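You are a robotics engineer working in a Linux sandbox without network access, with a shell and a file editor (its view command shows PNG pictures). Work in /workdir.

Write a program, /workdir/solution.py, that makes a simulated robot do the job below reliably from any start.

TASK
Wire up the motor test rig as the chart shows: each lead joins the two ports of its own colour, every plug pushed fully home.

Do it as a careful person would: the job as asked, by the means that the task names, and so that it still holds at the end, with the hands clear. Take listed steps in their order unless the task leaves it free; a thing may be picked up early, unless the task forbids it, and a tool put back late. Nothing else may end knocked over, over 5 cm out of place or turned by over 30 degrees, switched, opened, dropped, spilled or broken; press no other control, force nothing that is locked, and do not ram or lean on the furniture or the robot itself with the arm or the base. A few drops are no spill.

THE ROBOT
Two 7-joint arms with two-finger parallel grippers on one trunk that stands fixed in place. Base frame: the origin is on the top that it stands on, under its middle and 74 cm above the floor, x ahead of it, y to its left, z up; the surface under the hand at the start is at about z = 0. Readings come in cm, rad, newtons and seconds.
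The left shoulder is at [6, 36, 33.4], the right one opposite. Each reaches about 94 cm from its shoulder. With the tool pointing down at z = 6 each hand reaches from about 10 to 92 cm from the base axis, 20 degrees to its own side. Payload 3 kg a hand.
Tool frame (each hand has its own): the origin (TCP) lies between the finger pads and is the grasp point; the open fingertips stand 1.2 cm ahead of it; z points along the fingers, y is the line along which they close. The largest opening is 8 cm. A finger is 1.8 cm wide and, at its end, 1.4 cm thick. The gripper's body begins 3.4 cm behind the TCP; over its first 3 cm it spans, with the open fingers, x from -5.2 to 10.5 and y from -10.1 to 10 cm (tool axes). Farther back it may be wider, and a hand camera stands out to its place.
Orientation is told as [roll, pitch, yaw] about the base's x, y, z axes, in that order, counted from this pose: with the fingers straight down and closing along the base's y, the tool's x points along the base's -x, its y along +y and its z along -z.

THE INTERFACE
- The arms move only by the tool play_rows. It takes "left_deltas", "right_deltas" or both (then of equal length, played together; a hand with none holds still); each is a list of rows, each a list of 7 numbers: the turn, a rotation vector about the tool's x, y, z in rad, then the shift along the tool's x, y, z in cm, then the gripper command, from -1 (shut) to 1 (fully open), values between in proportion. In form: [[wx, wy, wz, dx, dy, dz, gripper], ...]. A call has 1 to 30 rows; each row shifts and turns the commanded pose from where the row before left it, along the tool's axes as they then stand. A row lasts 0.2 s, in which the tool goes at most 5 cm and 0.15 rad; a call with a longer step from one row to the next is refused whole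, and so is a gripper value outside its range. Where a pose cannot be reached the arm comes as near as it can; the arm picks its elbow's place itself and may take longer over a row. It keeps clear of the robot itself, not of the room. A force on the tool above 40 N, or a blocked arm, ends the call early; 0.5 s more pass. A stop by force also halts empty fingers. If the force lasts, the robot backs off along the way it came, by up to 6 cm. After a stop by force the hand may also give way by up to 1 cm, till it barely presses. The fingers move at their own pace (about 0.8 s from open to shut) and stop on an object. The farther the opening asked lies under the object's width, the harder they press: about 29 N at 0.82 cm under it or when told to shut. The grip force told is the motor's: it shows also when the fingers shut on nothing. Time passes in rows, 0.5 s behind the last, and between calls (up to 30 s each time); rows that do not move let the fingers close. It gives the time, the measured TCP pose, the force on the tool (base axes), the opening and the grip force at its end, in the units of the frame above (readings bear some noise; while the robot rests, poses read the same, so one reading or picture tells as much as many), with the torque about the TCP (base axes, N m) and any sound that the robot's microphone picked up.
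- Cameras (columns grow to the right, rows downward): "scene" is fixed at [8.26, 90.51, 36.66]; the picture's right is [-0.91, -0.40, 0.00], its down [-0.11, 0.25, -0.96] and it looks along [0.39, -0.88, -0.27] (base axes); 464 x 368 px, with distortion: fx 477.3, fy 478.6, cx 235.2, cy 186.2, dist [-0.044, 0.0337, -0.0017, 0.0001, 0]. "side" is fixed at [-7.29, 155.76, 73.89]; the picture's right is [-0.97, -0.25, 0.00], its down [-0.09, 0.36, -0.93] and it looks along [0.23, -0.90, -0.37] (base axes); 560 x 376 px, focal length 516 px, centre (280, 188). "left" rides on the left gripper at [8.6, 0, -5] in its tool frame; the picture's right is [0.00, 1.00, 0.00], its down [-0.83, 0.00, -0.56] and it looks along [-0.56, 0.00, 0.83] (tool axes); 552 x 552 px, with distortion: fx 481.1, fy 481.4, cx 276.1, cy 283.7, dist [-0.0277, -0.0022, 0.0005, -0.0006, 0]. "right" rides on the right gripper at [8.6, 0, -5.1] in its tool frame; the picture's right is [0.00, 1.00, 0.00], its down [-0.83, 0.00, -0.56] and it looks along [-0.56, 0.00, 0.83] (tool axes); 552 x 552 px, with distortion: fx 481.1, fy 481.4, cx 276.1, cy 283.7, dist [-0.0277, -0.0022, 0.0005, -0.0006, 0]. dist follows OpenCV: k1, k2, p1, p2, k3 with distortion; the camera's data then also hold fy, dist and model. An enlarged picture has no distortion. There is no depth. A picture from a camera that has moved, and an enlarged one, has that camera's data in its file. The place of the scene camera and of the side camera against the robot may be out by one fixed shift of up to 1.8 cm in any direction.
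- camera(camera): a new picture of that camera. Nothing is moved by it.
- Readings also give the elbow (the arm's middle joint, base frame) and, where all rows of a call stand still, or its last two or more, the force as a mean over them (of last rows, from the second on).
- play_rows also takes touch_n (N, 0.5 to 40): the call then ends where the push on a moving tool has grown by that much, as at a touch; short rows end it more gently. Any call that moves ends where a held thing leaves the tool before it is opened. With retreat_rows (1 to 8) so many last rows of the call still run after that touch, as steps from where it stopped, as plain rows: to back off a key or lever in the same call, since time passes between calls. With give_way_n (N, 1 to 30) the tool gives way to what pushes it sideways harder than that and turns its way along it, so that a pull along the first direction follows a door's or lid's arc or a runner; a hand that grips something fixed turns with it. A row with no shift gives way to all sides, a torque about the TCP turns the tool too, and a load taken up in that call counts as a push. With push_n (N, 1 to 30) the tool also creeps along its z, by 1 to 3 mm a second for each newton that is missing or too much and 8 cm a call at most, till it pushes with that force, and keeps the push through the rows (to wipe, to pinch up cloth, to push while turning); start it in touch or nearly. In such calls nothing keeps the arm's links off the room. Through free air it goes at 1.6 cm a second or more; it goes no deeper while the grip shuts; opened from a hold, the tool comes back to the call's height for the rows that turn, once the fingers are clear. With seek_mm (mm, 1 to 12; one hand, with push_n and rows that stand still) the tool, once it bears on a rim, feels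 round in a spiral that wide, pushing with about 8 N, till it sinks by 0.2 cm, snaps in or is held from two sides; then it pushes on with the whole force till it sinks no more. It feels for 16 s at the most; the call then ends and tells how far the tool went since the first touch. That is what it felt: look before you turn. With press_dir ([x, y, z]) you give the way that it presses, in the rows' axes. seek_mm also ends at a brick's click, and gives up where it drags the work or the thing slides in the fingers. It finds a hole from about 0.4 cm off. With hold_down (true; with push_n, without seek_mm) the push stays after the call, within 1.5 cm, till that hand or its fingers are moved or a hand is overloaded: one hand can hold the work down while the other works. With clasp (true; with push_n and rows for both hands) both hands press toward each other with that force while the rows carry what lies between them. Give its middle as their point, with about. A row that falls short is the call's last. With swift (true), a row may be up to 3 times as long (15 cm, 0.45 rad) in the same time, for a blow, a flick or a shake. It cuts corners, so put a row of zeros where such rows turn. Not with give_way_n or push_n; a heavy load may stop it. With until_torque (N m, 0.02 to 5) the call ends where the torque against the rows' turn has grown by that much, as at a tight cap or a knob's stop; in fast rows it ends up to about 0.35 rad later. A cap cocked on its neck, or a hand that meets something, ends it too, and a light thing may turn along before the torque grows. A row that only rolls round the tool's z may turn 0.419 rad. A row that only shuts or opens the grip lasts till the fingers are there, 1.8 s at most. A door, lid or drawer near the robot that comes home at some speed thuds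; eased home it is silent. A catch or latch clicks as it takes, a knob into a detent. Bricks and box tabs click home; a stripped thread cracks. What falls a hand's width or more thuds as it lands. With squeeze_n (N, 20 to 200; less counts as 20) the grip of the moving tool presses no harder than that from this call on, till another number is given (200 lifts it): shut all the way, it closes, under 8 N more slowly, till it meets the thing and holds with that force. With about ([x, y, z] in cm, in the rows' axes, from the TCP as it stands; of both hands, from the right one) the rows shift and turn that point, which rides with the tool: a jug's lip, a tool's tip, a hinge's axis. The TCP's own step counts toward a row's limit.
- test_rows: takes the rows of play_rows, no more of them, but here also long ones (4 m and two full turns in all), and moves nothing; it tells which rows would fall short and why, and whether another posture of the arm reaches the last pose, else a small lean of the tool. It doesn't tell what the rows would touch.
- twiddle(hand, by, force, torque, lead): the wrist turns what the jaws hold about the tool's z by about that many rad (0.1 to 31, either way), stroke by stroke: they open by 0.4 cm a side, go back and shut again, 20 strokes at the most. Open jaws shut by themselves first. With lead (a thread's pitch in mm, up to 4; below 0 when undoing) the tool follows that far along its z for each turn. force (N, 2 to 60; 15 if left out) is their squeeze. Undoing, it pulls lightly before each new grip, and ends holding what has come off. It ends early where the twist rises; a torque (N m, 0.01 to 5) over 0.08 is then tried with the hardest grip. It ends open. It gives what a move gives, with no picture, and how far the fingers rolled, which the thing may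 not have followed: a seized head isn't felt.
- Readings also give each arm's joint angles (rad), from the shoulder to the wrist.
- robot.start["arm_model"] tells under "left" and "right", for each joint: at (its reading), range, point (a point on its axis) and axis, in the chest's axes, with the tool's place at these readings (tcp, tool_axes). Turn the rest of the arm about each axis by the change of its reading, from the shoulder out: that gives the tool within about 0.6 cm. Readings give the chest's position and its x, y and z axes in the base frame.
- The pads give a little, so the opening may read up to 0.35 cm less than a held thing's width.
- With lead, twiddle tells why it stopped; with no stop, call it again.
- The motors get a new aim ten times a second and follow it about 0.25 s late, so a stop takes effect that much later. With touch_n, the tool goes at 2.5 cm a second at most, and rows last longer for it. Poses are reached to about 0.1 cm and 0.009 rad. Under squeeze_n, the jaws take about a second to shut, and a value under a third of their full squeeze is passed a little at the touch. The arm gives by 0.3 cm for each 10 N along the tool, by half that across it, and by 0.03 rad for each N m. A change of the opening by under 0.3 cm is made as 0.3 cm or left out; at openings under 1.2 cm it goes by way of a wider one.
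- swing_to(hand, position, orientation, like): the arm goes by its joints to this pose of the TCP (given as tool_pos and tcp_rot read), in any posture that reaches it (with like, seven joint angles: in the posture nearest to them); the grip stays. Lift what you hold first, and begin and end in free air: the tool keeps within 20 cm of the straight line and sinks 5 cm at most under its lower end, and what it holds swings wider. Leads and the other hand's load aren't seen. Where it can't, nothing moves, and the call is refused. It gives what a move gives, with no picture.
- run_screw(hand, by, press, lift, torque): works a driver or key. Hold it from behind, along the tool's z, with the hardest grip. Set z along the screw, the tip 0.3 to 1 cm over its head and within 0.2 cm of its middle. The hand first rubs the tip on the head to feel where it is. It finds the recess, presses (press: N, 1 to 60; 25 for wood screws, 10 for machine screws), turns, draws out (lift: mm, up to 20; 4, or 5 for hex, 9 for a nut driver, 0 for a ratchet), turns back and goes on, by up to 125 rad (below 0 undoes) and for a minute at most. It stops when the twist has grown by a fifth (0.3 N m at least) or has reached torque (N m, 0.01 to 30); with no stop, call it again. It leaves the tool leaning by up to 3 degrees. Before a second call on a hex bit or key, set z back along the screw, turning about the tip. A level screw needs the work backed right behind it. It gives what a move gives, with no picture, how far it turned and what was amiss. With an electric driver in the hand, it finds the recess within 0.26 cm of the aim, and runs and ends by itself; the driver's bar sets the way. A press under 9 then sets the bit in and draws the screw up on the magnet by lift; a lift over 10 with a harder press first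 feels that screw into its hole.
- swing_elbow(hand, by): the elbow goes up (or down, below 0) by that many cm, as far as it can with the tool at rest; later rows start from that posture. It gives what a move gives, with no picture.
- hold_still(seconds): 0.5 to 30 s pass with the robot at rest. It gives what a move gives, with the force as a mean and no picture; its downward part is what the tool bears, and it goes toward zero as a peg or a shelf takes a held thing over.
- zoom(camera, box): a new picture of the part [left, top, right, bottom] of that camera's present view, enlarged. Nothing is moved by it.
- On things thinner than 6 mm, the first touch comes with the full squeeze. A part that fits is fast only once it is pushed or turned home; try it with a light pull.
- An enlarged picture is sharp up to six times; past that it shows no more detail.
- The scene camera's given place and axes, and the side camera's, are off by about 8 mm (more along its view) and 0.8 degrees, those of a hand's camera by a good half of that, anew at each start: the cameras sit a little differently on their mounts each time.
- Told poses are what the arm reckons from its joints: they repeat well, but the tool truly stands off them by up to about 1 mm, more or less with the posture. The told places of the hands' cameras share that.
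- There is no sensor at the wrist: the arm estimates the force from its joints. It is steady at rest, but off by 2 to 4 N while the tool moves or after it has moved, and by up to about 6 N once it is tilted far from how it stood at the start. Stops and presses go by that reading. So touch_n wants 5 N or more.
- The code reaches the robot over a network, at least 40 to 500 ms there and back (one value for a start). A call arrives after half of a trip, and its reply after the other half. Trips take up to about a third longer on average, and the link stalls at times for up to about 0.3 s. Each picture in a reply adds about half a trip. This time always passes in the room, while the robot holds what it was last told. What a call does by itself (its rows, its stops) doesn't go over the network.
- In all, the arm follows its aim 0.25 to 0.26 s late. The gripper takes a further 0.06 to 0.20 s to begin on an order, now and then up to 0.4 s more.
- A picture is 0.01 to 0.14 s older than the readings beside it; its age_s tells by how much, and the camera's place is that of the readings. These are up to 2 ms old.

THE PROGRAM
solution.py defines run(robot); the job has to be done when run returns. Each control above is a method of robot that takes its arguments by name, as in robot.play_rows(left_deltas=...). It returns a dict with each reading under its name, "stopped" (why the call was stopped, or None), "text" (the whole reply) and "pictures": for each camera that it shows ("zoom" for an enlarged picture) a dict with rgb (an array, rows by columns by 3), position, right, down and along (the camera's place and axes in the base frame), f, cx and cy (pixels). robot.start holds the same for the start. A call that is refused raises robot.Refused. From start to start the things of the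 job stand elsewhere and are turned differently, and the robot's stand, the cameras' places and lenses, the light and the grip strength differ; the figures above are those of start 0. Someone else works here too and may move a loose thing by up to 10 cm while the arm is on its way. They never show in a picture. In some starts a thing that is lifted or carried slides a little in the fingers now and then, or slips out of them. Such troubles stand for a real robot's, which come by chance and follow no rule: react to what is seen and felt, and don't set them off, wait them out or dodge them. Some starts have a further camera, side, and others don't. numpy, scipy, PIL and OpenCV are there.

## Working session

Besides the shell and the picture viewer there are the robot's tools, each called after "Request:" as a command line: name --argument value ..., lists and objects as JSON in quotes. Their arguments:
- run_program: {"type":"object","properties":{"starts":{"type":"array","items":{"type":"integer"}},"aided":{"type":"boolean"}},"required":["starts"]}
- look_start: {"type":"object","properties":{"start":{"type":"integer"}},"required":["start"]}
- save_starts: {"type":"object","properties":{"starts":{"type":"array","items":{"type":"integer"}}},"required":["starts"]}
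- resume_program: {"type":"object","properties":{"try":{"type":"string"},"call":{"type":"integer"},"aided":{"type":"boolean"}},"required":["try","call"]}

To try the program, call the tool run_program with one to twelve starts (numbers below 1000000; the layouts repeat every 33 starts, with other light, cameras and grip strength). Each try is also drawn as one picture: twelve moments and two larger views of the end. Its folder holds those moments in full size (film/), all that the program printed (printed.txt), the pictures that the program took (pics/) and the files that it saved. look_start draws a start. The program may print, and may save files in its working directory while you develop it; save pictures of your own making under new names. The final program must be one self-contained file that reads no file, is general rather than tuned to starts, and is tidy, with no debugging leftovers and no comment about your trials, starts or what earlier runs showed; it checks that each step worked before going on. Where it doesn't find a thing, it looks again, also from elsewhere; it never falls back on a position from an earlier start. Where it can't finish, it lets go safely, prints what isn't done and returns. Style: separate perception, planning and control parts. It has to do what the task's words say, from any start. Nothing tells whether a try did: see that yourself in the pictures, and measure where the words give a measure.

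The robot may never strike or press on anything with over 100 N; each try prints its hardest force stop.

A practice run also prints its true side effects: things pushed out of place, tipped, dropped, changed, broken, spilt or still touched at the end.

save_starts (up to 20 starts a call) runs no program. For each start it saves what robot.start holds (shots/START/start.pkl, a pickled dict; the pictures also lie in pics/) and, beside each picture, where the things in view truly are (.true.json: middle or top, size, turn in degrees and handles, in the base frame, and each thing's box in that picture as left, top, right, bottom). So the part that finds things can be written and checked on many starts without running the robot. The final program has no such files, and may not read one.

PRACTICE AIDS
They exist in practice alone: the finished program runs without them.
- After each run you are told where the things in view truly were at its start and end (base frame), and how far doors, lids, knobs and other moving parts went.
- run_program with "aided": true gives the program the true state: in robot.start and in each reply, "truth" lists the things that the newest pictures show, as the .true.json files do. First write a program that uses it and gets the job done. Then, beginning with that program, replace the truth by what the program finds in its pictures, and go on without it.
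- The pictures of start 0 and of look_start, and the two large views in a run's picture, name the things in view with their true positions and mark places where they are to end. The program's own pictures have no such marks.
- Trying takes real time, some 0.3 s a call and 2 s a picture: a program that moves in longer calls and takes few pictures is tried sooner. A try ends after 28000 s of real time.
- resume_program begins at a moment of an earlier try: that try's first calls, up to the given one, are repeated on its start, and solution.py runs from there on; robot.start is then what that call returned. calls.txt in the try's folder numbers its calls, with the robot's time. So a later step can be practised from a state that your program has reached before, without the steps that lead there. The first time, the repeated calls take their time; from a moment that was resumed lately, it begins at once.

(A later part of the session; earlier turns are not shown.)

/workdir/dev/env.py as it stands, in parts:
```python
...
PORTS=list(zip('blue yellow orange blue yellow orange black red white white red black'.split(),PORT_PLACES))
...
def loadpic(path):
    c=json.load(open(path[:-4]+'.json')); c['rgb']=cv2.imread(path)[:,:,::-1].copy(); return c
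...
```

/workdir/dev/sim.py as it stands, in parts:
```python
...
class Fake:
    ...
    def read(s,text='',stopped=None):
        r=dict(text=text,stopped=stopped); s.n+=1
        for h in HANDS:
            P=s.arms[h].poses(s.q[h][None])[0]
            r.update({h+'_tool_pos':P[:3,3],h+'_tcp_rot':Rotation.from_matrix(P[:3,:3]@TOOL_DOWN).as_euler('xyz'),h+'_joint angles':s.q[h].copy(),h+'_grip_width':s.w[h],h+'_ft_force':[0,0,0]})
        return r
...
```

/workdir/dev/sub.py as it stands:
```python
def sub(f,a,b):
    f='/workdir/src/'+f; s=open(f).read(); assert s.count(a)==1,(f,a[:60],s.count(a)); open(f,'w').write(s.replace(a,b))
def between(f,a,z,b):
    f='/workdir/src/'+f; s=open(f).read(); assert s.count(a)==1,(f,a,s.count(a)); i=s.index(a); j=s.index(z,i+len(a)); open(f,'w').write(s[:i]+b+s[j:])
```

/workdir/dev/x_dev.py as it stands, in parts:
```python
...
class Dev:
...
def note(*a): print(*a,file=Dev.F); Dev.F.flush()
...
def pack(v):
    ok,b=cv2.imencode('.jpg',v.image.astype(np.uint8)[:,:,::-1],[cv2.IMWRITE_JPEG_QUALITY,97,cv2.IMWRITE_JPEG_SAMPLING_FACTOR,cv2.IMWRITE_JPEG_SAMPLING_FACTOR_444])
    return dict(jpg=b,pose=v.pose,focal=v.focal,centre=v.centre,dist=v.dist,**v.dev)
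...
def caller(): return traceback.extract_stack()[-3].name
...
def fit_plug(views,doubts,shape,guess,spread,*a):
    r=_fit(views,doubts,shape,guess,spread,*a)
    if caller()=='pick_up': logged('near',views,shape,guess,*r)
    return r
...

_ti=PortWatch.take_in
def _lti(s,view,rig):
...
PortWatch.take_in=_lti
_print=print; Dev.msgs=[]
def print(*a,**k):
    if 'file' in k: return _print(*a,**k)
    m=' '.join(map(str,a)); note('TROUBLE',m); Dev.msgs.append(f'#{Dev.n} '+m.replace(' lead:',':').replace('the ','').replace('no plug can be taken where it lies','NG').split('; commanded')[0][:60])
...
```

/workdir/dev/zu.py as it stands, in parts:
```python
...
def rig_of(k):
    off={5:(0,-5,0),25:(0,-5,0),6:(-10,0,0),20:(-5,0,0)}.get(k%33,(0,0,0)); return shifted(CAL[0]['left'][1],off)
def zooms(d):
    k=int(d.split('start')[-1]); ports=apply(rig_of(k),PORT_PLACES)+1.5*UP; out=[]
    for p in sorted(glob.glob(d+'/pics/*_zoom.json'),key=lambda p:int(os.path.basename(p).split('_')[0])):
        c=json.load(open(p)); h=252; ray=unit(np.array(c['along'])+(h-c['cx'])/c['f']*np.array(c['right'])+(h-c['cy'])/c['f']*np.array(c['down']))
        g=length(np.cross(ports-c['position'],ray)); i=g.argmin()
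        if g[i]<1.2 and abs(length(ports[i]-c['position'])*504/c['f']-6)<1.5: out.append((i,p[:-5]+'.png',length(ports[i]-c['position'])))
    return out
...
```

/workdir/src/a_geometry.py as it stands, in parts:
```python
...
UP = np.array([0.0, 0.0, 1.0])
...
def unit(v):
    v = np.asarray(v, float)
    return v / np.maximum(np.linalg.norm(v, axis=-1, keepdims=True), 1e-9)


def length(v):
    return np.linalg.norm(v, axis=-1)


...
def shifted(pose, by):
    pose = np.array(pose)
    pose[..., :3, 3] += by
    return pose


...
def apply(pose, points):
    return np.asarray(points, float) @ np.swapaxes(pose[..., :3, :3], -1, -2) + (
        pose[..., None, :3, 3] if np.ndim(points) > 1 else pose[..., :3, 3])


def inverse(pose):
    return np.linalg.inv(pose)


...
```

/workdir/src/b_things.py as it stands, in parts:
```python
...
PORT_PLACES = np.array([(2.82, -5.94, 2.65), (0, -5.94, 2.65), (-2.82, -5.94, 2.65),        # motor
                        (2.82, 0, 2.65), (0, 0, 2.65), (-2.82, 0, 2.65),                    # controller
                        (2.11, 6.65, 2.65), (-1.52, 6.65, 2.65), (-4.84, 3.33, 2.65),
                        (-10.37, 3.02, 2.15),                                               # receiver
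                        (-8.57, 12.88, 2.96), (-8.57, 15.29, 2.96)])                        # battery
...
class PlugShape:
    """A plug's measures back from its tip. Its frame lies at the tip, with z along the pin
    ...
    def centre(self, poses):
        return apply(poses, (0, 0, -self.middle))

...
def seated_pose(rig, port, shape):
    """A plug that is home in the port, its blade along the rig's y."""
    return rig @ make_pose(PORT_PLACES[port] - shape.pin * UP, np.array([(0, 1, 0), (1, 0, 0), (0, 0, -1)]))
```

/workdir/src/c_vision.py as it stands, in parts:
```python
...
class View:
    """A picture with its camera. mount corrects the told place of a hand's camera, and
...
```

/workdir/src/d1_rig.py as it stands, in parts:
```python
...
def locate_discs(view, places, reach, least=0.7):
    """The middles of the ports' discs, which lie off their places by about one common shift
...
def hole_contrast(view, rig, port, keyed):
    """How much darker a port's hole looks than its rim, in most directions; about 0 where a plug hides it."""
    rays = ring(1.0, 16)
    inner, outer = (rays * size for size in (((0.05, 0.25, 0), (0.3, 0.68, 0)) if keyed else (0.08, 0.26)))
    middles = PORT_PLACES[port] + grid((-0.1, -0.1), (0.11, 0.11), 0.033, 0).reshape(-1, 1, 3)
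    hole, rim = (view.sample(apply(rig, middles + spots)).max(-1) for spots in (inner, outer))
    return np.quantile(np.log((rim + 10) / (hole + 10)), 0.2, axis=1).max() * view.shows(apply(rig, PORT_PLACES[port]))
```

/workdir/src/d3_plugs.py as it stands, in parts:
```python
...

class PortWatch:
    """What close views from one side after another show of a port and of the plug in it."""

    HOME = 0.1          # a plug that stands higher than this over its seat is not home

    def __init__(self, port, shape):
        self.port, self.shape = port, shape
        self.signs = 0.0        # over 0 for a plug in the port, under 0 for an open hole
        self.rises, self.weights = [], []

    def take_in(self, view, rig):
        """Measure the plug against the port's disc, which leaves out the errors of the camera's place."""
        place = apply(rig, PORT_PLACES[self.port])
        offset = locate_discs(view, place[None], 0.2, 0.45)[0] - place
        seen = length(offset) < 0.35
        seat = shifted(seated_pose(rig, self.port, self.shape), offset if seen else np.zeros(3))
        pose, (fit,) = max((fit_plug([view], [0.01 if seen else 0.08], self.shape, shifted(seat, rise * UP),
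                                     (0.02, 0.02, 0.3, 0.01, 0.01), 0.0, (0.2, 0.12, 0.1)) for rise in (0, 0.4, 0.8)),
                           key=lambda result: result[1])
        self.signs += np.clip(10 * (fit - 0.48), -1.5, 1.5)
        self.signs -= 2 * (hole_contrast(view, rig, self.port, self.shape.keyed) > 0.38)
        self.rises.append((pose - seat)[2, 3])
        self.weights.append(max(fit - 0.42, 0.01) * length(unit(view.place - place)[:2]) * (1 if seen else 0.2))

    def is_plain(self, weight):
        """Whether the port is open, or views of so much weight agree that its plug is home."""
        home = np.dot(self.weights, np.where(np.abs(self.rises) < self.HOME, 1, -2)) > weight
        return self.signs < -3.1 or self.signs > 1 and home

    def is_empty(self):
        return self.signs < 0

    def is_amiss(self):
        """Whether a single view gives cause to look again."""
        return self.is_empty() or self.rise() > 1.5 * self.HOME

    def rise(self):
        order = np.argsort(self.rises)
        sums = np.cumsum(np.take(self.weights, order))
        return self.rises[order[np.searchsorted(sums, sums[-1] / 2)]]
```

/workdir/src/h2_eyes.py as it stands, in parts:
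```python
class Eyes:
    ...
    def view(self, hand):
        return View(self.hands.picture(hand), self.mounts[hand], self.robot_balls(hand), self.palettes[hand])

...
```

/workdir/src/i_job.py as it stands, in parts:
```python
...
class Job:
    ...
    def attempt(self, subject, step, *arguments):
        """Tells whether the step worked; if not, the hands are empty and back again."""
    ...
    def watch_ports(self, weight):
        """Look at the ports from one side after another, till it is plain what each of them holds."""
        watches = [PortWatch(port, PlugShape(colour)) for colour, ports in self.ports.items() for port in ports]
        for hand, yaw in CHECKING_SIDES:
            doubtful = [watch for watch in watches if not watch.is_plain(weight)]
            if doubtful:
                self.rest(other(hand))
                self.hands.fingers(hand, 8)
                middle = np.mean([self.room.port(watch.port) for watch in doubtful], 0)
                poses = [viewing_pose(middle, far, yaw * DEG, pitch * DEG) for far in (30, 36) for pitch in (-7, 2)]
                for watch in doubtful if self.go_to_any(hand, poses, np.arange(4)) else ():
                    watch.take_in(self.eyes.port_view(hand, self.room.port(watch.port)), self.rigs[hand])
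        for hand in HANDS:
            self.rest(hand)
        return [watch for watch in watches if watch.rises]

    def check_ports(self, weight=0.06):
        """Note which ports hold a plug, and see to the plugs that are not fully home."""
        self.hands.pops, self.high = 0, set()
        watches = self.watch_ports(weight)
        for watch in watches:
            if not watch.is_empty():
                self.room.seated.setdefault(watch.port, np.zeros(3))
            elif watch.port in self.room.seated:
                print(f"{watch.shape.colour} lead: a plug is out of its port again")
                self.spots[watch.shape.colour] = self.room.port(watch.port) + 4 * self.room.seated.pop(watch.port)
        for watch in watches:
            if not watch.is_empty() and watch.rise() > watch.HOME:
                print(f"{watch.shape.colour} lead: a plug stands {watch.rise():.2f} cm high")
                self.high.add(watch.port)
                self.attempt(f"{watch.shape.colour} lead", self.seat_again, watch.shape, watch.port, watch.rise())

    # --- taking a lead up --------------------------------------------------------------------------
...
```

View /workdir/dev/a.png

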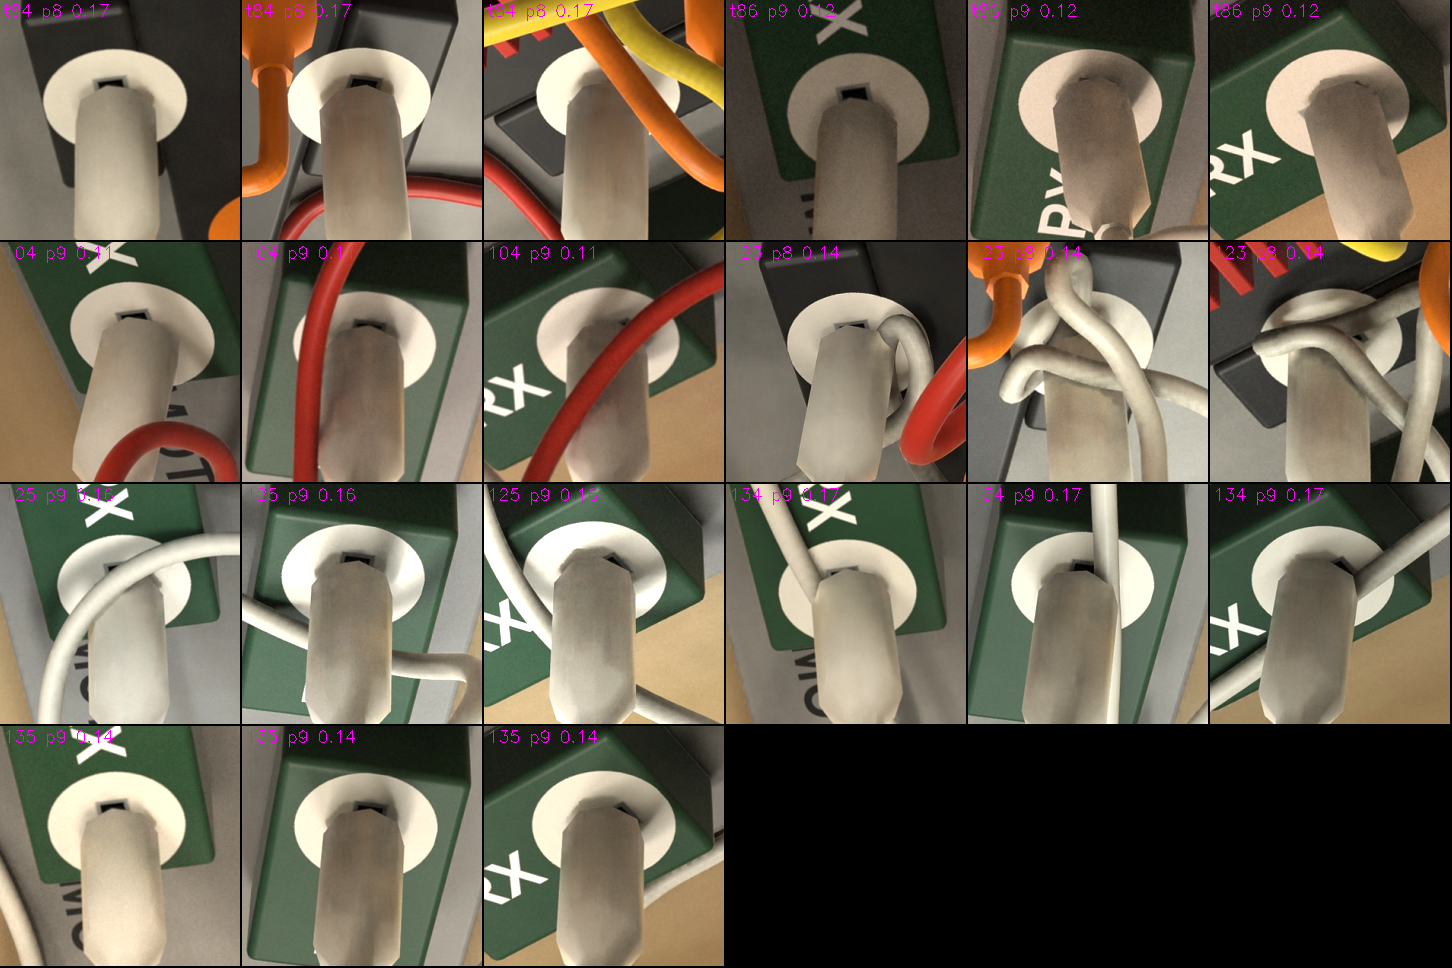

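```bash
cd /workdir && cat > /tmp/e.py <<'EOF'
exec(open('/workdir/dev/sub.py').read())
s=open('/workdir/src/d3_plugs.py').read(); i=s.index('class PortWatch:')
s=s[:i]+'''class PortWatch:
    """What close views from one side after another show of a port and of the plug in it."""

    HOME = 0.08         # a plug that stands higher than this over its seat is not home

    def __init__(self, port, shape):
        self.port, self.shape = port, shape
        self.seat = seated_pose(np.eye(4), port, shape)
        self.signs = 0.0        # over 0 for a plug in the port, under 0 for an open hole
        self.agreement = 0.0    # the weight of the views that have the plug home, less twice that of the others
        self.views, self.doubts = [], []

    def take_in(self, view, rig):
        """Tie the view to the port's disc, which leaves out the errors of the camera's place, and weigh it."""
        place = apply(rig, PORT_PLACES[self.port])
        offset = locate_discs(view, place[None], 0.2, 0.45)[0] - place
        seen, slant = length(offset) < 0.35, length(unit(view.place - place)[:2])
        self.signs -= 2 * (hole_contrast(view, rig, self.port, self.shape.keyed) > 0.38)
        view.pose = inverse(shifted(rig, offset if seen else np.zeros(3))) @ view.pose
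        self.views.append(view)
        self.doubts.append(0.01 if seen else 0.08)
        rise, fit = self.measure(self.views[-1:], self.doubts[-1:], (0, 0.4, 0.8), 0.01)
        self.signs += np.clip(10 * (fit - 0.48), -1.5, 1.5)
        self.agreement += max(fit - 0.42, 0.01) * slant * (1 if seen else 0.2) * (1 if -0.1 < rise < self.HOME else -2)

    def measure(self, views, doubts, guesses, lean):
        """How high the plug stands by the best fit to all these views at once, and how well that fits."""
        pose, fits = max((fit_plug(views, doubts, self.shape, shifted(self.seat, rise * UP),
                                   (0.02, 0.02, 0.3, lean, lean), 0.0, (0.2, 0.12, 0.1)) for rise in guesses),
                         key=lambda result: sum(result[1]))
        return (self.shape.centre(pose) - self.shape.centre(self.seat))[2], np.mean(fits)

    def rise(self):
        return self.measure(self.views, self.doubts, (0, 0.2, 0.4, 0.7), 0.02)[0]

    def is_plain(self, weight):
        """Whether the port is open, or views of so much weight agree that its plug is home."""
        return self.signs < -3.1 or self.signs > 1 and self.agreement > weight

    def is_empty(self):
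        return self.signs < 0

    def is_amiss(self):
        """Whether a single view gives cause to look again."""
        return self.is_empty() or self.rise() > 2 * self.HOME
'''
open('/workdir/src/d3_plugs.py','w').write(s)
sub('i_job.py','return [watch for watch in watches if watch.rises]','return [watch for watch in watches if watch.views]')
sub('i_job.py','''            if not watch.is_empty() and watch.rise() > watch.HOME:
                print(f"{watch.shape.colour} lead: a plug stands {watch.rise():.2f} cm high")
                self.high.add(watch.port)
                self.attempt(f"{watch.shape.colour} lead", self.seat_again, watch.shape, watch.port, watch.rise())
''','''            if not watch.is_empty() and not watch.is_plain(weight) and (rise := watch.rise()) > watch.HOME:
                print(f"{watch.shape.colour} lead: a plug stands {rise:.2f} cm high")
                self.high.add(watch.port)
                self.attempt(f"{watch.shape.colour} lead", self.seat_again, watch.shape, watch.port, rise)
''')
s=open('/workdir/dev/x_dev.py').read()
a=s.index('_ti=PortWatch.take_in'); b=s.index('_print=print')
s=s[:a]+'''_ti=PortWatch.take_in; _me=PortWatch.measure
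def _lme(s,views,*a):
    r=s.last=_me(s,views,*a)
    if len(views)>1: note('   joint',s.port,len(views),np.round(r,2))
    return r
PortWatch.measure=_lme
def _lti(s,view,rig):
    packed=pack(view); before,ag=s.signs,s.agreement; _ti(s,view,rig); fit=round(s.signs-before,1); s.open=s.signs<-2.4; c=apply(rig,PORT_PLACES[s.port]); T=[round(t['centre'][2]-c[2]-1.05,1) for t in Dev.truth or () if 'plug' in t['name'] and length((t['centre']-c)[:2])<.6]
    w=s.agreement-ag; w=w if w>0 else -w/2
    Dev.zooms.append((s.port,dict(packed,rig=rig,who=caller(),rise=s.last[0],fit=fit,weight=w,open=s.open,true=T)))
    if not s.open: note('   port',s.port,np.round([s.last[0],fit,w],2),T)
PortWatch.take_in=_lti
'''+s[b:]
open('/workdir/dev/x_dev.py','w').write(s)
EOF
python3 /tmp/e.py; cat > dev/zm.py <<'EOF'
# zm.py GLOB [ports] : joint re-measurement of the last check's views in unaided runs
__name__='x'; exec(open('/workdir/dev/zu.py').read())
for d in sorted(glob.glob('/workdir/runs/'+sys.argv[1])):
    Z=zooms(d); rig=rig_of(int(d.split('start')[-1])); out=[]
    num=lambda f:int(os.path.basename(f).split('_')[0]); end=max(num(z[1]) for z in Z)
    N=sorted(num(z[1]) for z in Z); first=N[-1]
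    for n in N[::-1]:
        if first-n>12: break
        first=n
    for p in map(int,sys.argv[2].split(',')) if len(sys.argv)>2 else range(12):
        w=PortWatch(p,PlugShape(PORTS[p][0]))
        for _,f,far in [z for z in Z if z[0]==p and num(z[1])>=first and z[2]>20][-6:]:
            v=View(loadpic(f)); place=apply(rig,PORT_PLACES[p]); off=np.nan_to_num(locate_discs(v,place[None],.6,.45)[0]-place); w.take_in(v,shifted(rig,off))
        out.append(f'{p}:{w.rise():.2f}/{len(w.views)}' if w.views else f'{p}:-')
    print(d[-3:],' '.join(out))
EOF
python3 dev/zm.py '092*'
```

```text
137 0:-0.05/2 1:-0.01/2 2:-0.02/2 3:-0.03/2 4:-0.02/6 5:0.02/2 6:-0.07/6 7:0.01/2 8:0.01/2 9:-0.06/2 10:-0.02/3 11:-0.05/3
138 0:-0.02/2 1:0.05/2 2:0.02/2 3:0.00/2 4:-0.00/2 5:-0.03/2 6:-0.07/6 7:0.02/5 8:0.02/2 9:-0.03/2 10:-0.01/5 11:0.02/6
139 0:-0.01/2 1:0.41/3 2:-0.01/3 3:-0.04/4 4:-0.03/5 5:-0.00/3 6:-0.05/4 7:-0.02/3 8:-0.01/2 9:-0.03/6 10:0.02/4 11:-0.06/3
140 0:-0.01/2 1:-0.00/2 2:0.02/2 3:-0.05/4 4:0.05/4 5:-0.03/2 6:-0.04/4 7:0.05/3 8:-0.00/2 9:0.07/6 10:0.00/4 11:-0.05/3
141 0:-0.01/5 1:-0.02/2 2:0.00/2 3:-0.07/4 4:-0.01/4 5:-0.03/4 6:0.35/4 7:-0.01/5 8:0.00/2 9:-0.01/2 10:-0.02/3 11:-0.05/3
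142 0:0.06/2 1:0.07/2 2:-0.01/2 3:-0.01/2 4:0.00/3 5:-0.00/2 6:0.07/2 7:0.02/4 8:0.03/2 9:0.08/2 10:0.02/3 11:0.02/3
143 0:0.29/2 1:0.80/1 2:0.32/1 3:0.04/5 4:-0.01/4 5:0.01/2 6:-0.04/4 7:0.04/6 8:-0.03/2 9:-0.13/1 10:-0.01/4 11:-0.15/3
144 0:-0.00/2 1:-0.03/2 2:0.27/2 3:-0.03/4 4:0.01/4 5:-0.01/2 6:0.28/6 7:-0.01/5 8:-0.00/2 9:0.00/2 10:0.01/5 11:-0.05/4
145 0:0.00/2 1:-0.02/2 2:-0.00/2 3:-0.00/4 4:-0.03/4 5:-0.00/2 6:0.01/2 7:-0.02/3 8:-0.00/2 9:-0.15/2 10:-0.05/3 11:-0.05/3
146 0:-0.05/2 1:0.52/2 2:-0.03/2 3:0.05/5 4:0.08/3 5:-0.02/2 6:-0.05/3 7:-0.01/6 8:-0.02/2 9:-0.01/2 10:-0.00/4 11:-0.03/3
147 0:0.02/2 1:0.03/2 2:0.02/2 3:-0.08/3 4:-0.01/2 5:-0.06/2 6:-0.04/4 7:0.01/4 8:0.01/5 9:-0.02/2 10:0.04/4 11:-0.04/3
148 0:0.02/2 1:0.00/4 2:-0.01/2 3:0.05/4 4:0.02/2 5:-0.00/2 6:-0.04/3 7:0.05/3 8:-0.01/2 9:0.01/2 10:0.00/3 11:-0.03/3
```

```bash
cd /workdir; ls; ls src dev/bak; wc -l src/*; cat src/d3_plugs.py
```

```text
dev
pics
runs
shots
solution.py
src
start0
dev/bak:
cable_side.py
src_036
src_045
src_047
src_055
src_056
src_061
src_072
src_073
src_074
src_076
src_077
src_078
src_084
src_085
src_089
src_090
src_091
src_092

src:
a_geometry.py
b_things.py
c_vision.py
d1_rig.py
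d2_colours.py
d3_plugs.py
e_arm.py
f_room.py
g_plans.py
h1_hands.py
h2_eyes.py
i_job.py
   131 src/a_geometry.py
    63 src/b_things.py
    77 src/c_vision.py
   113 src/d1_rig.py
   137 src/d2_colours.py
   299 src/d3_plugs.py
   129 src/e_arm.py
   197 src/f_room.py
   602 src/g_plans.py
   132 src/h1_hands.py
    39 src/h2_eyes.py
   685 src/i_job.py
  2604 total
def lying_poses(middles, yaws, shape, slopes=0.0):
    """Plug poses with the body's middle at these places; the pin points along the yaw."""
    yaws, slopes = np.broadcast_arrays(yaws, slopes)
    poses = np.tile(np.eye(4), (len(yaws), 1, 1))
    poses[:, :3, :3] = Rotation.from_euler("yz", np.column_stack([-90 * DEG - slopes, yaws + np.pi])).as_matrix()
    poses[:, :3, 3] = middles + shape.middle * poses[:, :3, 2]
    return poses


def plug_scores(view, shape, poses):
    """How much the picture looks like a plug at each pose (1 at best), and how much of it is in view."""
    tips, axes = poses[:, None, :3, 3], poses[:, None, :3, 2]
    across = unit(np.cross(axes, tips - view.place))

    def share(colour, stations, widths, peak=False):
        aside = np.array([side * w for w in widths for side in (-1, 1)])[:, None]
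        points = (tips - np.reshape(stations, (-1, 1)) * axes)[:, :, None] + aside * across[:, None]
        seen = view.shows(points)
        values = view.sample(points, view.shares[colour]) * seen
        if peak:
            return values.max(2).mean(1)
        return values.sum((1, 2)) / (seen.sum((1, 2)) + 0.5)

    colour, r = shape.colour, shape.radius
    stations = np.linspace(shape.pin + 0.2, shape.shoulder - 0.15, 5)
    body = share(colour, stations, (0.12, r - 0.17))
    pin = share(shape.pin_colour, np.linspace(0.15, shape.pin - 0.3, 3), (0.1,), peak=True)
    cable = share(colour, shape.end + np.array([0.1, 0.8, 1.2]), (0.08, 0.3), peak=True)
    flanks = share(colour, stations, (r + 0.22, r + 0.45))
    ends = share(colour, (shape.pin - 0.7, shape.pin - 0.4, shape.neck + 0.15, shape.end), (r,))
    ahead = share(colour, (-0.4, -0.8), (0.08, 0.3), peak=True)
    score = body * (0.62 + 0.2 * pin + 0.18 * cable) - 0.7 * flanks - 0.35 * ends - 0.12 * ahead
    return score, view.shows(tips - stations[:, None] * axes).mean(1)


def polish(score, start, spread, random, rounds=5, count=120):
    """Climb from start to the values that score best, by ever narrower random trials."""
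    best = np.array(start, float)
    for narrowing in 0.55 ** np.arange(rounds):
        trials = best + np.vstack([0 * best, random.normal(0, narrowing, (count, len(best))) * spread])
        scores = score(trials)
        best = trials[scores.argmax()]
    return best, scores.max()


def find_plugs(view, shape, room, least=0.5):
    """(score, pose) of the plugs of one colour that lie in view, the best first."""
    points = grid(view.place - 32, view.place + 32, 0.2, 0)
    points[..., 2] = room.floor_height(points) + shape.radius
    share = view.sample(points, view.shares[shape.colour]) * view.shows(points)
    blobs = cv2.GaussianBlur(share, (0, 0), 1.5) - cv2.GaussianBlur(share, (0, 0), 6)
    ridge = (blobs > 0.25) & (blobs > cv2.dilate(blobs, np.ones((3, 3))) - 0.04)
    middles = points[ridge][np.argsort(-blobs[ridge])]
    middles = middles[room.in_sight(middles, view.place)][:1000]
    yaws = np.arange(0, 360, 15) * DEG
    scores = np.array([plug_scores(view, shape, lying_poses(middles, np.full(len(middles), yaw), shape))[0]
                       for yaw in yaws]).reshape(len(yaws), -1) if len(middles) else np.zeros((1, 1))
    random, found = np.random.default_rng(0), []
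    while scores.max() > 0.6 * least and len(found) < 6:
        yaw, index = np.unravel_index(scores.argmax(), scores.shape)
        middle = middles[index]
        scores[:, length(middles - middle) < 1.0] = 0

        def poses(x):
            return lying_poses(middle + x[:, :3], x[:, 3], shape)

        x, score = max((polish(lambda x: np.prod(plug_scores(view, shape, poses(x)), 0),
                               (0, 0, 0, yaws[yaw] + half), (0.2, 0.2, 0, 0.1), random) for half in (0, np.pi)),
                       key=lambda result: result[1])
        found.append((score, poses(x[None])[0]))
    return distinct([(score, pose) for score, pose in found if score > least], shape)


def distinct(found, shape):
    """The best of each cluster of (score, pose), the best first."""
    kept = []
    for score, pose in sorted(found, key=lambda plug: -plug[0]):
        if all(length(shape.centre(pose) - shape.centre(near)) > 1.1 for _, near in kept):
            kept.append((score, pose))
    return kept


def outline(view, pose, corners, spacing=0.08):
    """Points (in the plug's frame) on the outline of a convex part, with the outline's outward normals."""
    pixels = view.project(apply(pose, corners))
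    hull = cv2.convexHull(np.float32(pixels), returnPoints=False)[:, 0]
    hull = np.r_[hull, hull[0]]
    sides = np.diff(pixels[hull], axis=0)
    way = np.r_[0, np.cumsum(length(sides))]
    marks = np.arange(0, way[-1], spacing * view.scale(pose[:3, 3]))
    normals = unit(sides[np.searchsorted(way, marks, "right") - 1, ::-1] * (1, -1))
    return np.column_stack([np.interp(marks, way, corners[hull, i]) for i in range(3)]), normals


def plug_edges(view, shape, pose, bladed):
    """For each of the plug's parts: the points of its outline, their normals, and whether it is the blade."""
    def turned(*rings):
        return np.concatenate([ring(radius, 8 if bladed else 32) - behind * UP for behind, radius in rings])

    def before(behind, corners):
        points, normals = outline(view, pose, corners)
        return points[-points[:, 2] < behind], normals[-points[:, 2] < behind], False

    face, eye = (shape.pin, shape.radius), apply(inverse(pose), view.place)
    yield before(shape.neck - 0.05, turned(face, (shape.shoulder, shape.radius), (shape.neck, 0.25)))
    if unit(eye)[2] > 0.25:
        yield before(shape.neck, turned(face))
    if not shape.keyed:
        yield before(shape.pin - 0.35, turned((0.05, 0.13), (0.2, 0.2), (shape.pin, 0.2)))
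    elif bladed:
        for corners in blade_faces(shape, eye):
            points, normals = outline(view, pose, corners, 0.05)
            to_face = (shape.pin + points[:, 2:]) / (points[:, 2:] - eye[2])
            hidden = length((points + to_face * (eye - points))[:, :2]) < shape.radius + 0.05
            free = ~(hidden & (eye[2] < -shape.pin)) & (points[:, 2] > 0.08 - shape.pin)
            yield points[free], normals[free], True


def blade_faces(shape, eye):
    """The corners of those faces of a blade that are well seen from a place in the plug's frame."""
    signs, middle = np.array(list(itertools.product((-1, 1), repeat=3))), -shape.pin / 2 * UP
    corners = middle + signs * (BLADE_WIDTH, BLADE_THICKNESS, shape.pin) / 2
    return [corners[signs[:, axis] * facing > 0] for axis, facing in enumerate(unit(eye - middle))
            if abs(facing) > 0.05 and (axis < 2 or facing > 0)]


def edge_strengths(view, pixels, width, from_dark):
    """How clearly the colour changes, or turns lighter, at each of the pixels, which run in rows (0 to 1)."""
    profiles = np.pad(np.log(lookup(view.image, pixels) + 8), ((0, 0), (width, width), (0, 0)), "edge")
    sums = np.cumsum(profiles, 1)
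    steps = (sums[:, 2 * width:] + sums[:, :-2 * width] - 2 * sums[:, width:-width]) / (0.55 * width)
    return np.tanh(length(np.maximum(steps, 0) if from_dark else steps))


def edge_terms(view, shape, pose, reach, freedoms):
    """For points on the plug's outline: how a small move of the plug shifts them outward, their normals,
    and how far out the picture has the edge (cm; NaN where it has none)."""
    scale, offsets, rows = view.scale(shape.centre(pose)), np.linspace(-1, 1, 41) * (reach + 0.06), []
    spacing = offsets[1] - offsets[0]
    for points, normals, is_blade in plug_edges(view, shape, pose, freedoms == 6):
        shown = view.shows(apply(pose, points))
        points, normals = points[shown], normals[shown]
        pixels = view.project(apply(pose, points))
        steps = edge_strengths(view, pixels[:, None] + normals[:, None] * offsets[:, None] * scale,
                               max(int((0.07 if freedoms == 6 else 0.11) / spacing), 3), is_blade)
        at = np.clip((steps - 0.2 * np.abs(offsets) / reach).argmax(1), 1, len(offsets) - 2)
        before, peak, after = (np.take_along_axis(steps, at[:, None] + d, 1)[:, 0] for d in (-1, 0, 1))
        fraction = np.clip((before - after) / np.minimum(2 * (before + after - 2 * peak), -1e-6), -0.5, 0.5)
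        found = np.where(peak > 0.35, offsets[at] + (fraction + 0.5) * spacing, np.nan)
        moves = [view.project(apply(pose @ shape.nudge(0.01 * axis), points)) - pixels for axis in np.eye(freedoms)]
        rows.append(((np.array(moves) * normals).sum(-1).T / (0.01 * scale), normals, found))
    return [np.concatenate(column) for column in zip(*rows)]


def fit_outline(views, doubts, shape, guess, spread, first=0.0, reaches=(0.45, 0.35, 0.22, 0.15, 0.12)):
    """Lay the plug's outline on the pictures. doubts tells by how much each view may be shifted (cm), and
    spread by how much the guess may be off (as in PlugShape.nudge; a sixth value brings in the blade).
    Gives the pose and, for each view, by how much the outline's points miss their edges."""
    count = len(spread)
    values = np.r_[first + np.zeros(count), np.zeros(3 * len(views))]
    spread = np.r_[spread, np.ravel([(doubt, doubt, 0.03) for doubt in doubts])]
    for reach in reaches:
        terms, misses, pose = [], [], guess @ shape.nudge(values[:count])
        for view, at in zip(views, itertools.count(count, 3)):
            slide = values[at:at + 2] @ view.pose[:3, :2].T
            moves, normals, found = edge_terms(view, shape, shifted(pose, slide), reach, count)
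            terms.append(np.pad(moves, ((0, 0), (0, 3 * len(views)))))
            terms[-1][:, at:at + 3] = np.column_stack([normals, np.ones(len(normals))])
            misses.append(found - values[at + 2])
        valid = np.isfinite(np.concatenate(misses))
        all_terms, all_misses = np.concatenate(terms)[valid], np.concatenate(misses)[valid]
        change = np.zeros(len(values))
        for noise in reach * np.array([1, 0.5, 0.3, 0.2, 0.15]):
            weights = 1 / (0.05 ** 2 * (1 + ((all_misses - all_terms @ change) / noise) ** 2))
            change = np.linalg.solve(all_terms.T * weights @ all_terms + np.diag(spread ** -2.0),
                                     all_terms.T * weights @ all_misses - values / spread ** 2)
        values += change
    misses = [np.nan_to_num(miss - term @ change, nan=1) for term, miss in zip(terms, misses)]
    return guess @ shape.nudge(values[:count]), misses


def fit_plug(*arguments):
    """Like fit_outline, but gives for each view the share of the outline that fits."""
    pose, misses = fit_outline(*arguments)
    return pose, [np.sum(np.abs(miss) < 0.045) / (len(miss) + 10) for miss in misses]


def fit_blade(views, doubts, shape, guess, spread):
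    """The pose of a plug with a blade, whose roll may be any, and the share of its outline that fits."""
    def fitted(start, *steps):
        mix = (inverse(start) @ guess)[:3, :3] ** 2
        turned = np.sqrt(np.r_[mix @ np.square(spread[:3]), mix[:2, :2] @ np.square(spread[3:]), 0.05])
        pose, misses = fit_outline(views, doubts, shape, start, turned, *steps)
        hits = np.exp(-(np.concatenate(misses) / 0.025) ** 2)
        return -np.sum(hits - 0.2), pose, hits.mean()

    _, rough, _ = ranked(fitted(guess @ turn("z", roll)) for roll in np.arange(-90, 90, 15) * DEG)[0]
    return ranked(fitted(rough @ turn("z", roll), 0.0, (0.08, 0.06, 0.04))
                  for roll in np.arange(-45, 46, 5) * DEG)[0][1:]


def squared(hold):
    """The hold turned about the plug's axis till the plug's y lies along the tool's."""
    return hold @ turn("z", np.arctan2(-hold[1, 0], hold[1, 1]))


def track_plug(view, doubt, shape, hold, spread):
    """Like fit_plug in one view, for a held plug, which may have slid; all is in the tool's frame."""
    guess = squared(hold)

    def score(trials):
        poses = np.array([guess @ shape.nudge(values) for values in trials])
        return plug_scores(view, shape, poses)[0] - 0.01 * ((trials / spread) ** 2).sum(1)

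    rough, _ = polish(score, np.zeros(5), np.array(spread), np.random.default_rng(0), count=250)
    near, far = (fit_plug([view], [doubt], shape, guess, spread, first) for first in (0.0, rough))
    pose, (fit,) = far if far[1][0] > near[1][0] + 0.1 else near
    return pose @ inverse(guess) @ hold, fit


def track_blade(views, shape, hold):
    """Like fit_blade, for a held plug; of the two rolls that look alike, it keeps to the hold's."""
    seen, fit = fit_blade(views, [0.02] * len(views), shape, squared(hold), (0.25, 0.15, 0.25, 0.03, 0.15))
    return seen @ turn("z", np.pi * (seen[:3, 0] @ hold[:3, 0] < 0)), fit


def locate_resting_plug(views, shape, guess, room):
    """A plug's pose from a view from above and others from the side, and the share of its outline
    that fits. Unless they show otherwise, it lies flat."""
    middle, yaw = shape.centre(guess), np.arctan2(guess[1, 2], guess[0, 2])
    ray, doubts = views[0].place - middle, [1e-3] + [0.05] * (len(views) - 1)
    rises, slopes = grid((-0.6, -48 * DEG), (3.5, 49 * DEG), (0.15, 6 * DEG), 0).reshape(-1, 3).T[:2]
    options = []
    for pointing in (yaw, yaw + np.pi):
        poses = lying_poses(middle + rises[:, None] * ray / ray[2], pointing, shape, slopes)
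        scores = sum(plug_scores(view, shape, poses)[0] for view in views) - 0.05 * (np.abs(rises) + np.abs(slopes))
        free, fits = fit_plug(views, doubts, shape, poses[scores.argmax()], (0.3, 0.3, 0.4, 0.15, 0.15))
        centre = shape.centre(free)
        rest = room.floor_height(centre) + shape.radius
        level = lying_poses((*centre[:2], rest), [np.arctan2(free[1, 2], free[0, 2])], shape)[0]
        level, level_fits = fit_plug(views, doubts, shape, level, (0.04, 0.4, 0.4, 0.1, 0.02))
        raised = (abs(free[2, 2]) > 0.08 or centre[2] > rest + 0.2) and sum(fits) > sum(level_fits) + 0.08
        pose, fits = (free, fits) if raised else (level, level_fits)
        likeness = sum(plug_scores(view, shape, pose[None])[0][0] for view in views)
        options.append((sum(fits) + likeness, pose, np.mean(fits)))
    return max(options, key=lambda option: option[0])[1:]


def resting_roll(views, shape, plug):
    """By how much a lying plug has to be turned about its axis to have its blade as the views show it."""
    seen, _ = fit_blade(views, [1e-3] + [0.05] * (len(views) - 1), shape, plug, (0.05, 0.05, 0.05, 0.02, 0.02))
    return np.arctan2(seen[:3, 0] @ plug[:3, 1], seen[:3, 0] @ plug[:3, 0])


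class PortWatch:
    """What close views from one side after another show of a port and of the plug in it."""

    HOME = 0.08         # a plug that stands higher than this over its seat is not home

    def __init__(self, port, shape):
        self.port, self.shape = port, shape
        self.seat = seated_pose(np.eye(4), port, shape)
        self.signs = 0.0        # over 0 for a plug in the port, under 0 for an open hole
        self.agreement = 0.0    # the weight of the views that have the plug home, less twice that of the others
        self.views, self.doubts = [], []

    def take_in(self, view, rig):
        """Tie the view to the port's disc, which leaves out the errors of the camera's place, and weigh it."""
        place = apply(rig, PORT_PLACES[self.port])
        offset = locate_discs(view, place[None], 0.2, 0.45)[0] - place
        seen, slant = length(offset) < 0.35, length(unit(view.place - place)[:2])
        self.signs -= 2 * (hole_contrast(view, rig, self.port, self.shape.keyed) > 0.38)
        view.pose = inverse(shifted(rig, offset if seen else np.zeros(3))) @ view.pose
        self.views.append(view)
        self.doubts.append(0.01 if seen else 0.08)
        rise, fit = self.measure(self.views[-1:], self.doubts[-1:], (0, 0.4, 0.8), 0.01)
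        self.signs += np.clip(10 * (fit - 0.48), -1.5, 1.5)
        self.agreement += max(fit - 0.42, 0.01) * slant * (1 if seen else 0.2) * (1 if -0.1 < rise < self.HOME else -2)

    def measure(self, views, doubts, guesses, lean):
        """How high the plug stands by the best fit to all these views at once, and how well that fits."""
        pose, fits = max((fit_plug(views, doubts, self.shape, shifted(self.seat, rise * UP),
                                   (0.02, 0.02, 0.3, lean, lean), 0.0, (0.2, 0.12, 0.1)) for rise in guesses),
                         key=lambda result: sum(result[1]))
        return (self.shape.centre(pose) - self.shape.centre(self.seat))[2], np.mean(fits)

    def rise(self):
        return self.measure(self.views, self.doubts, (0, 0.2, 0.4, 0.7), 0.02)[0]

    def is_plain(self, weight):
        """Whether the port is open, or views of so much weight agree that its plug is home."""
        return self.signs < -3.1 or self.signs > 1 and self.agreement > weight

    def is_empty(self):
        return self.signs < 0

    def is_amiss(self):
        """Whether a single view gives cause to look again."""
        return self.is_empty() or self.rise() > 2 * self.HOME
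```

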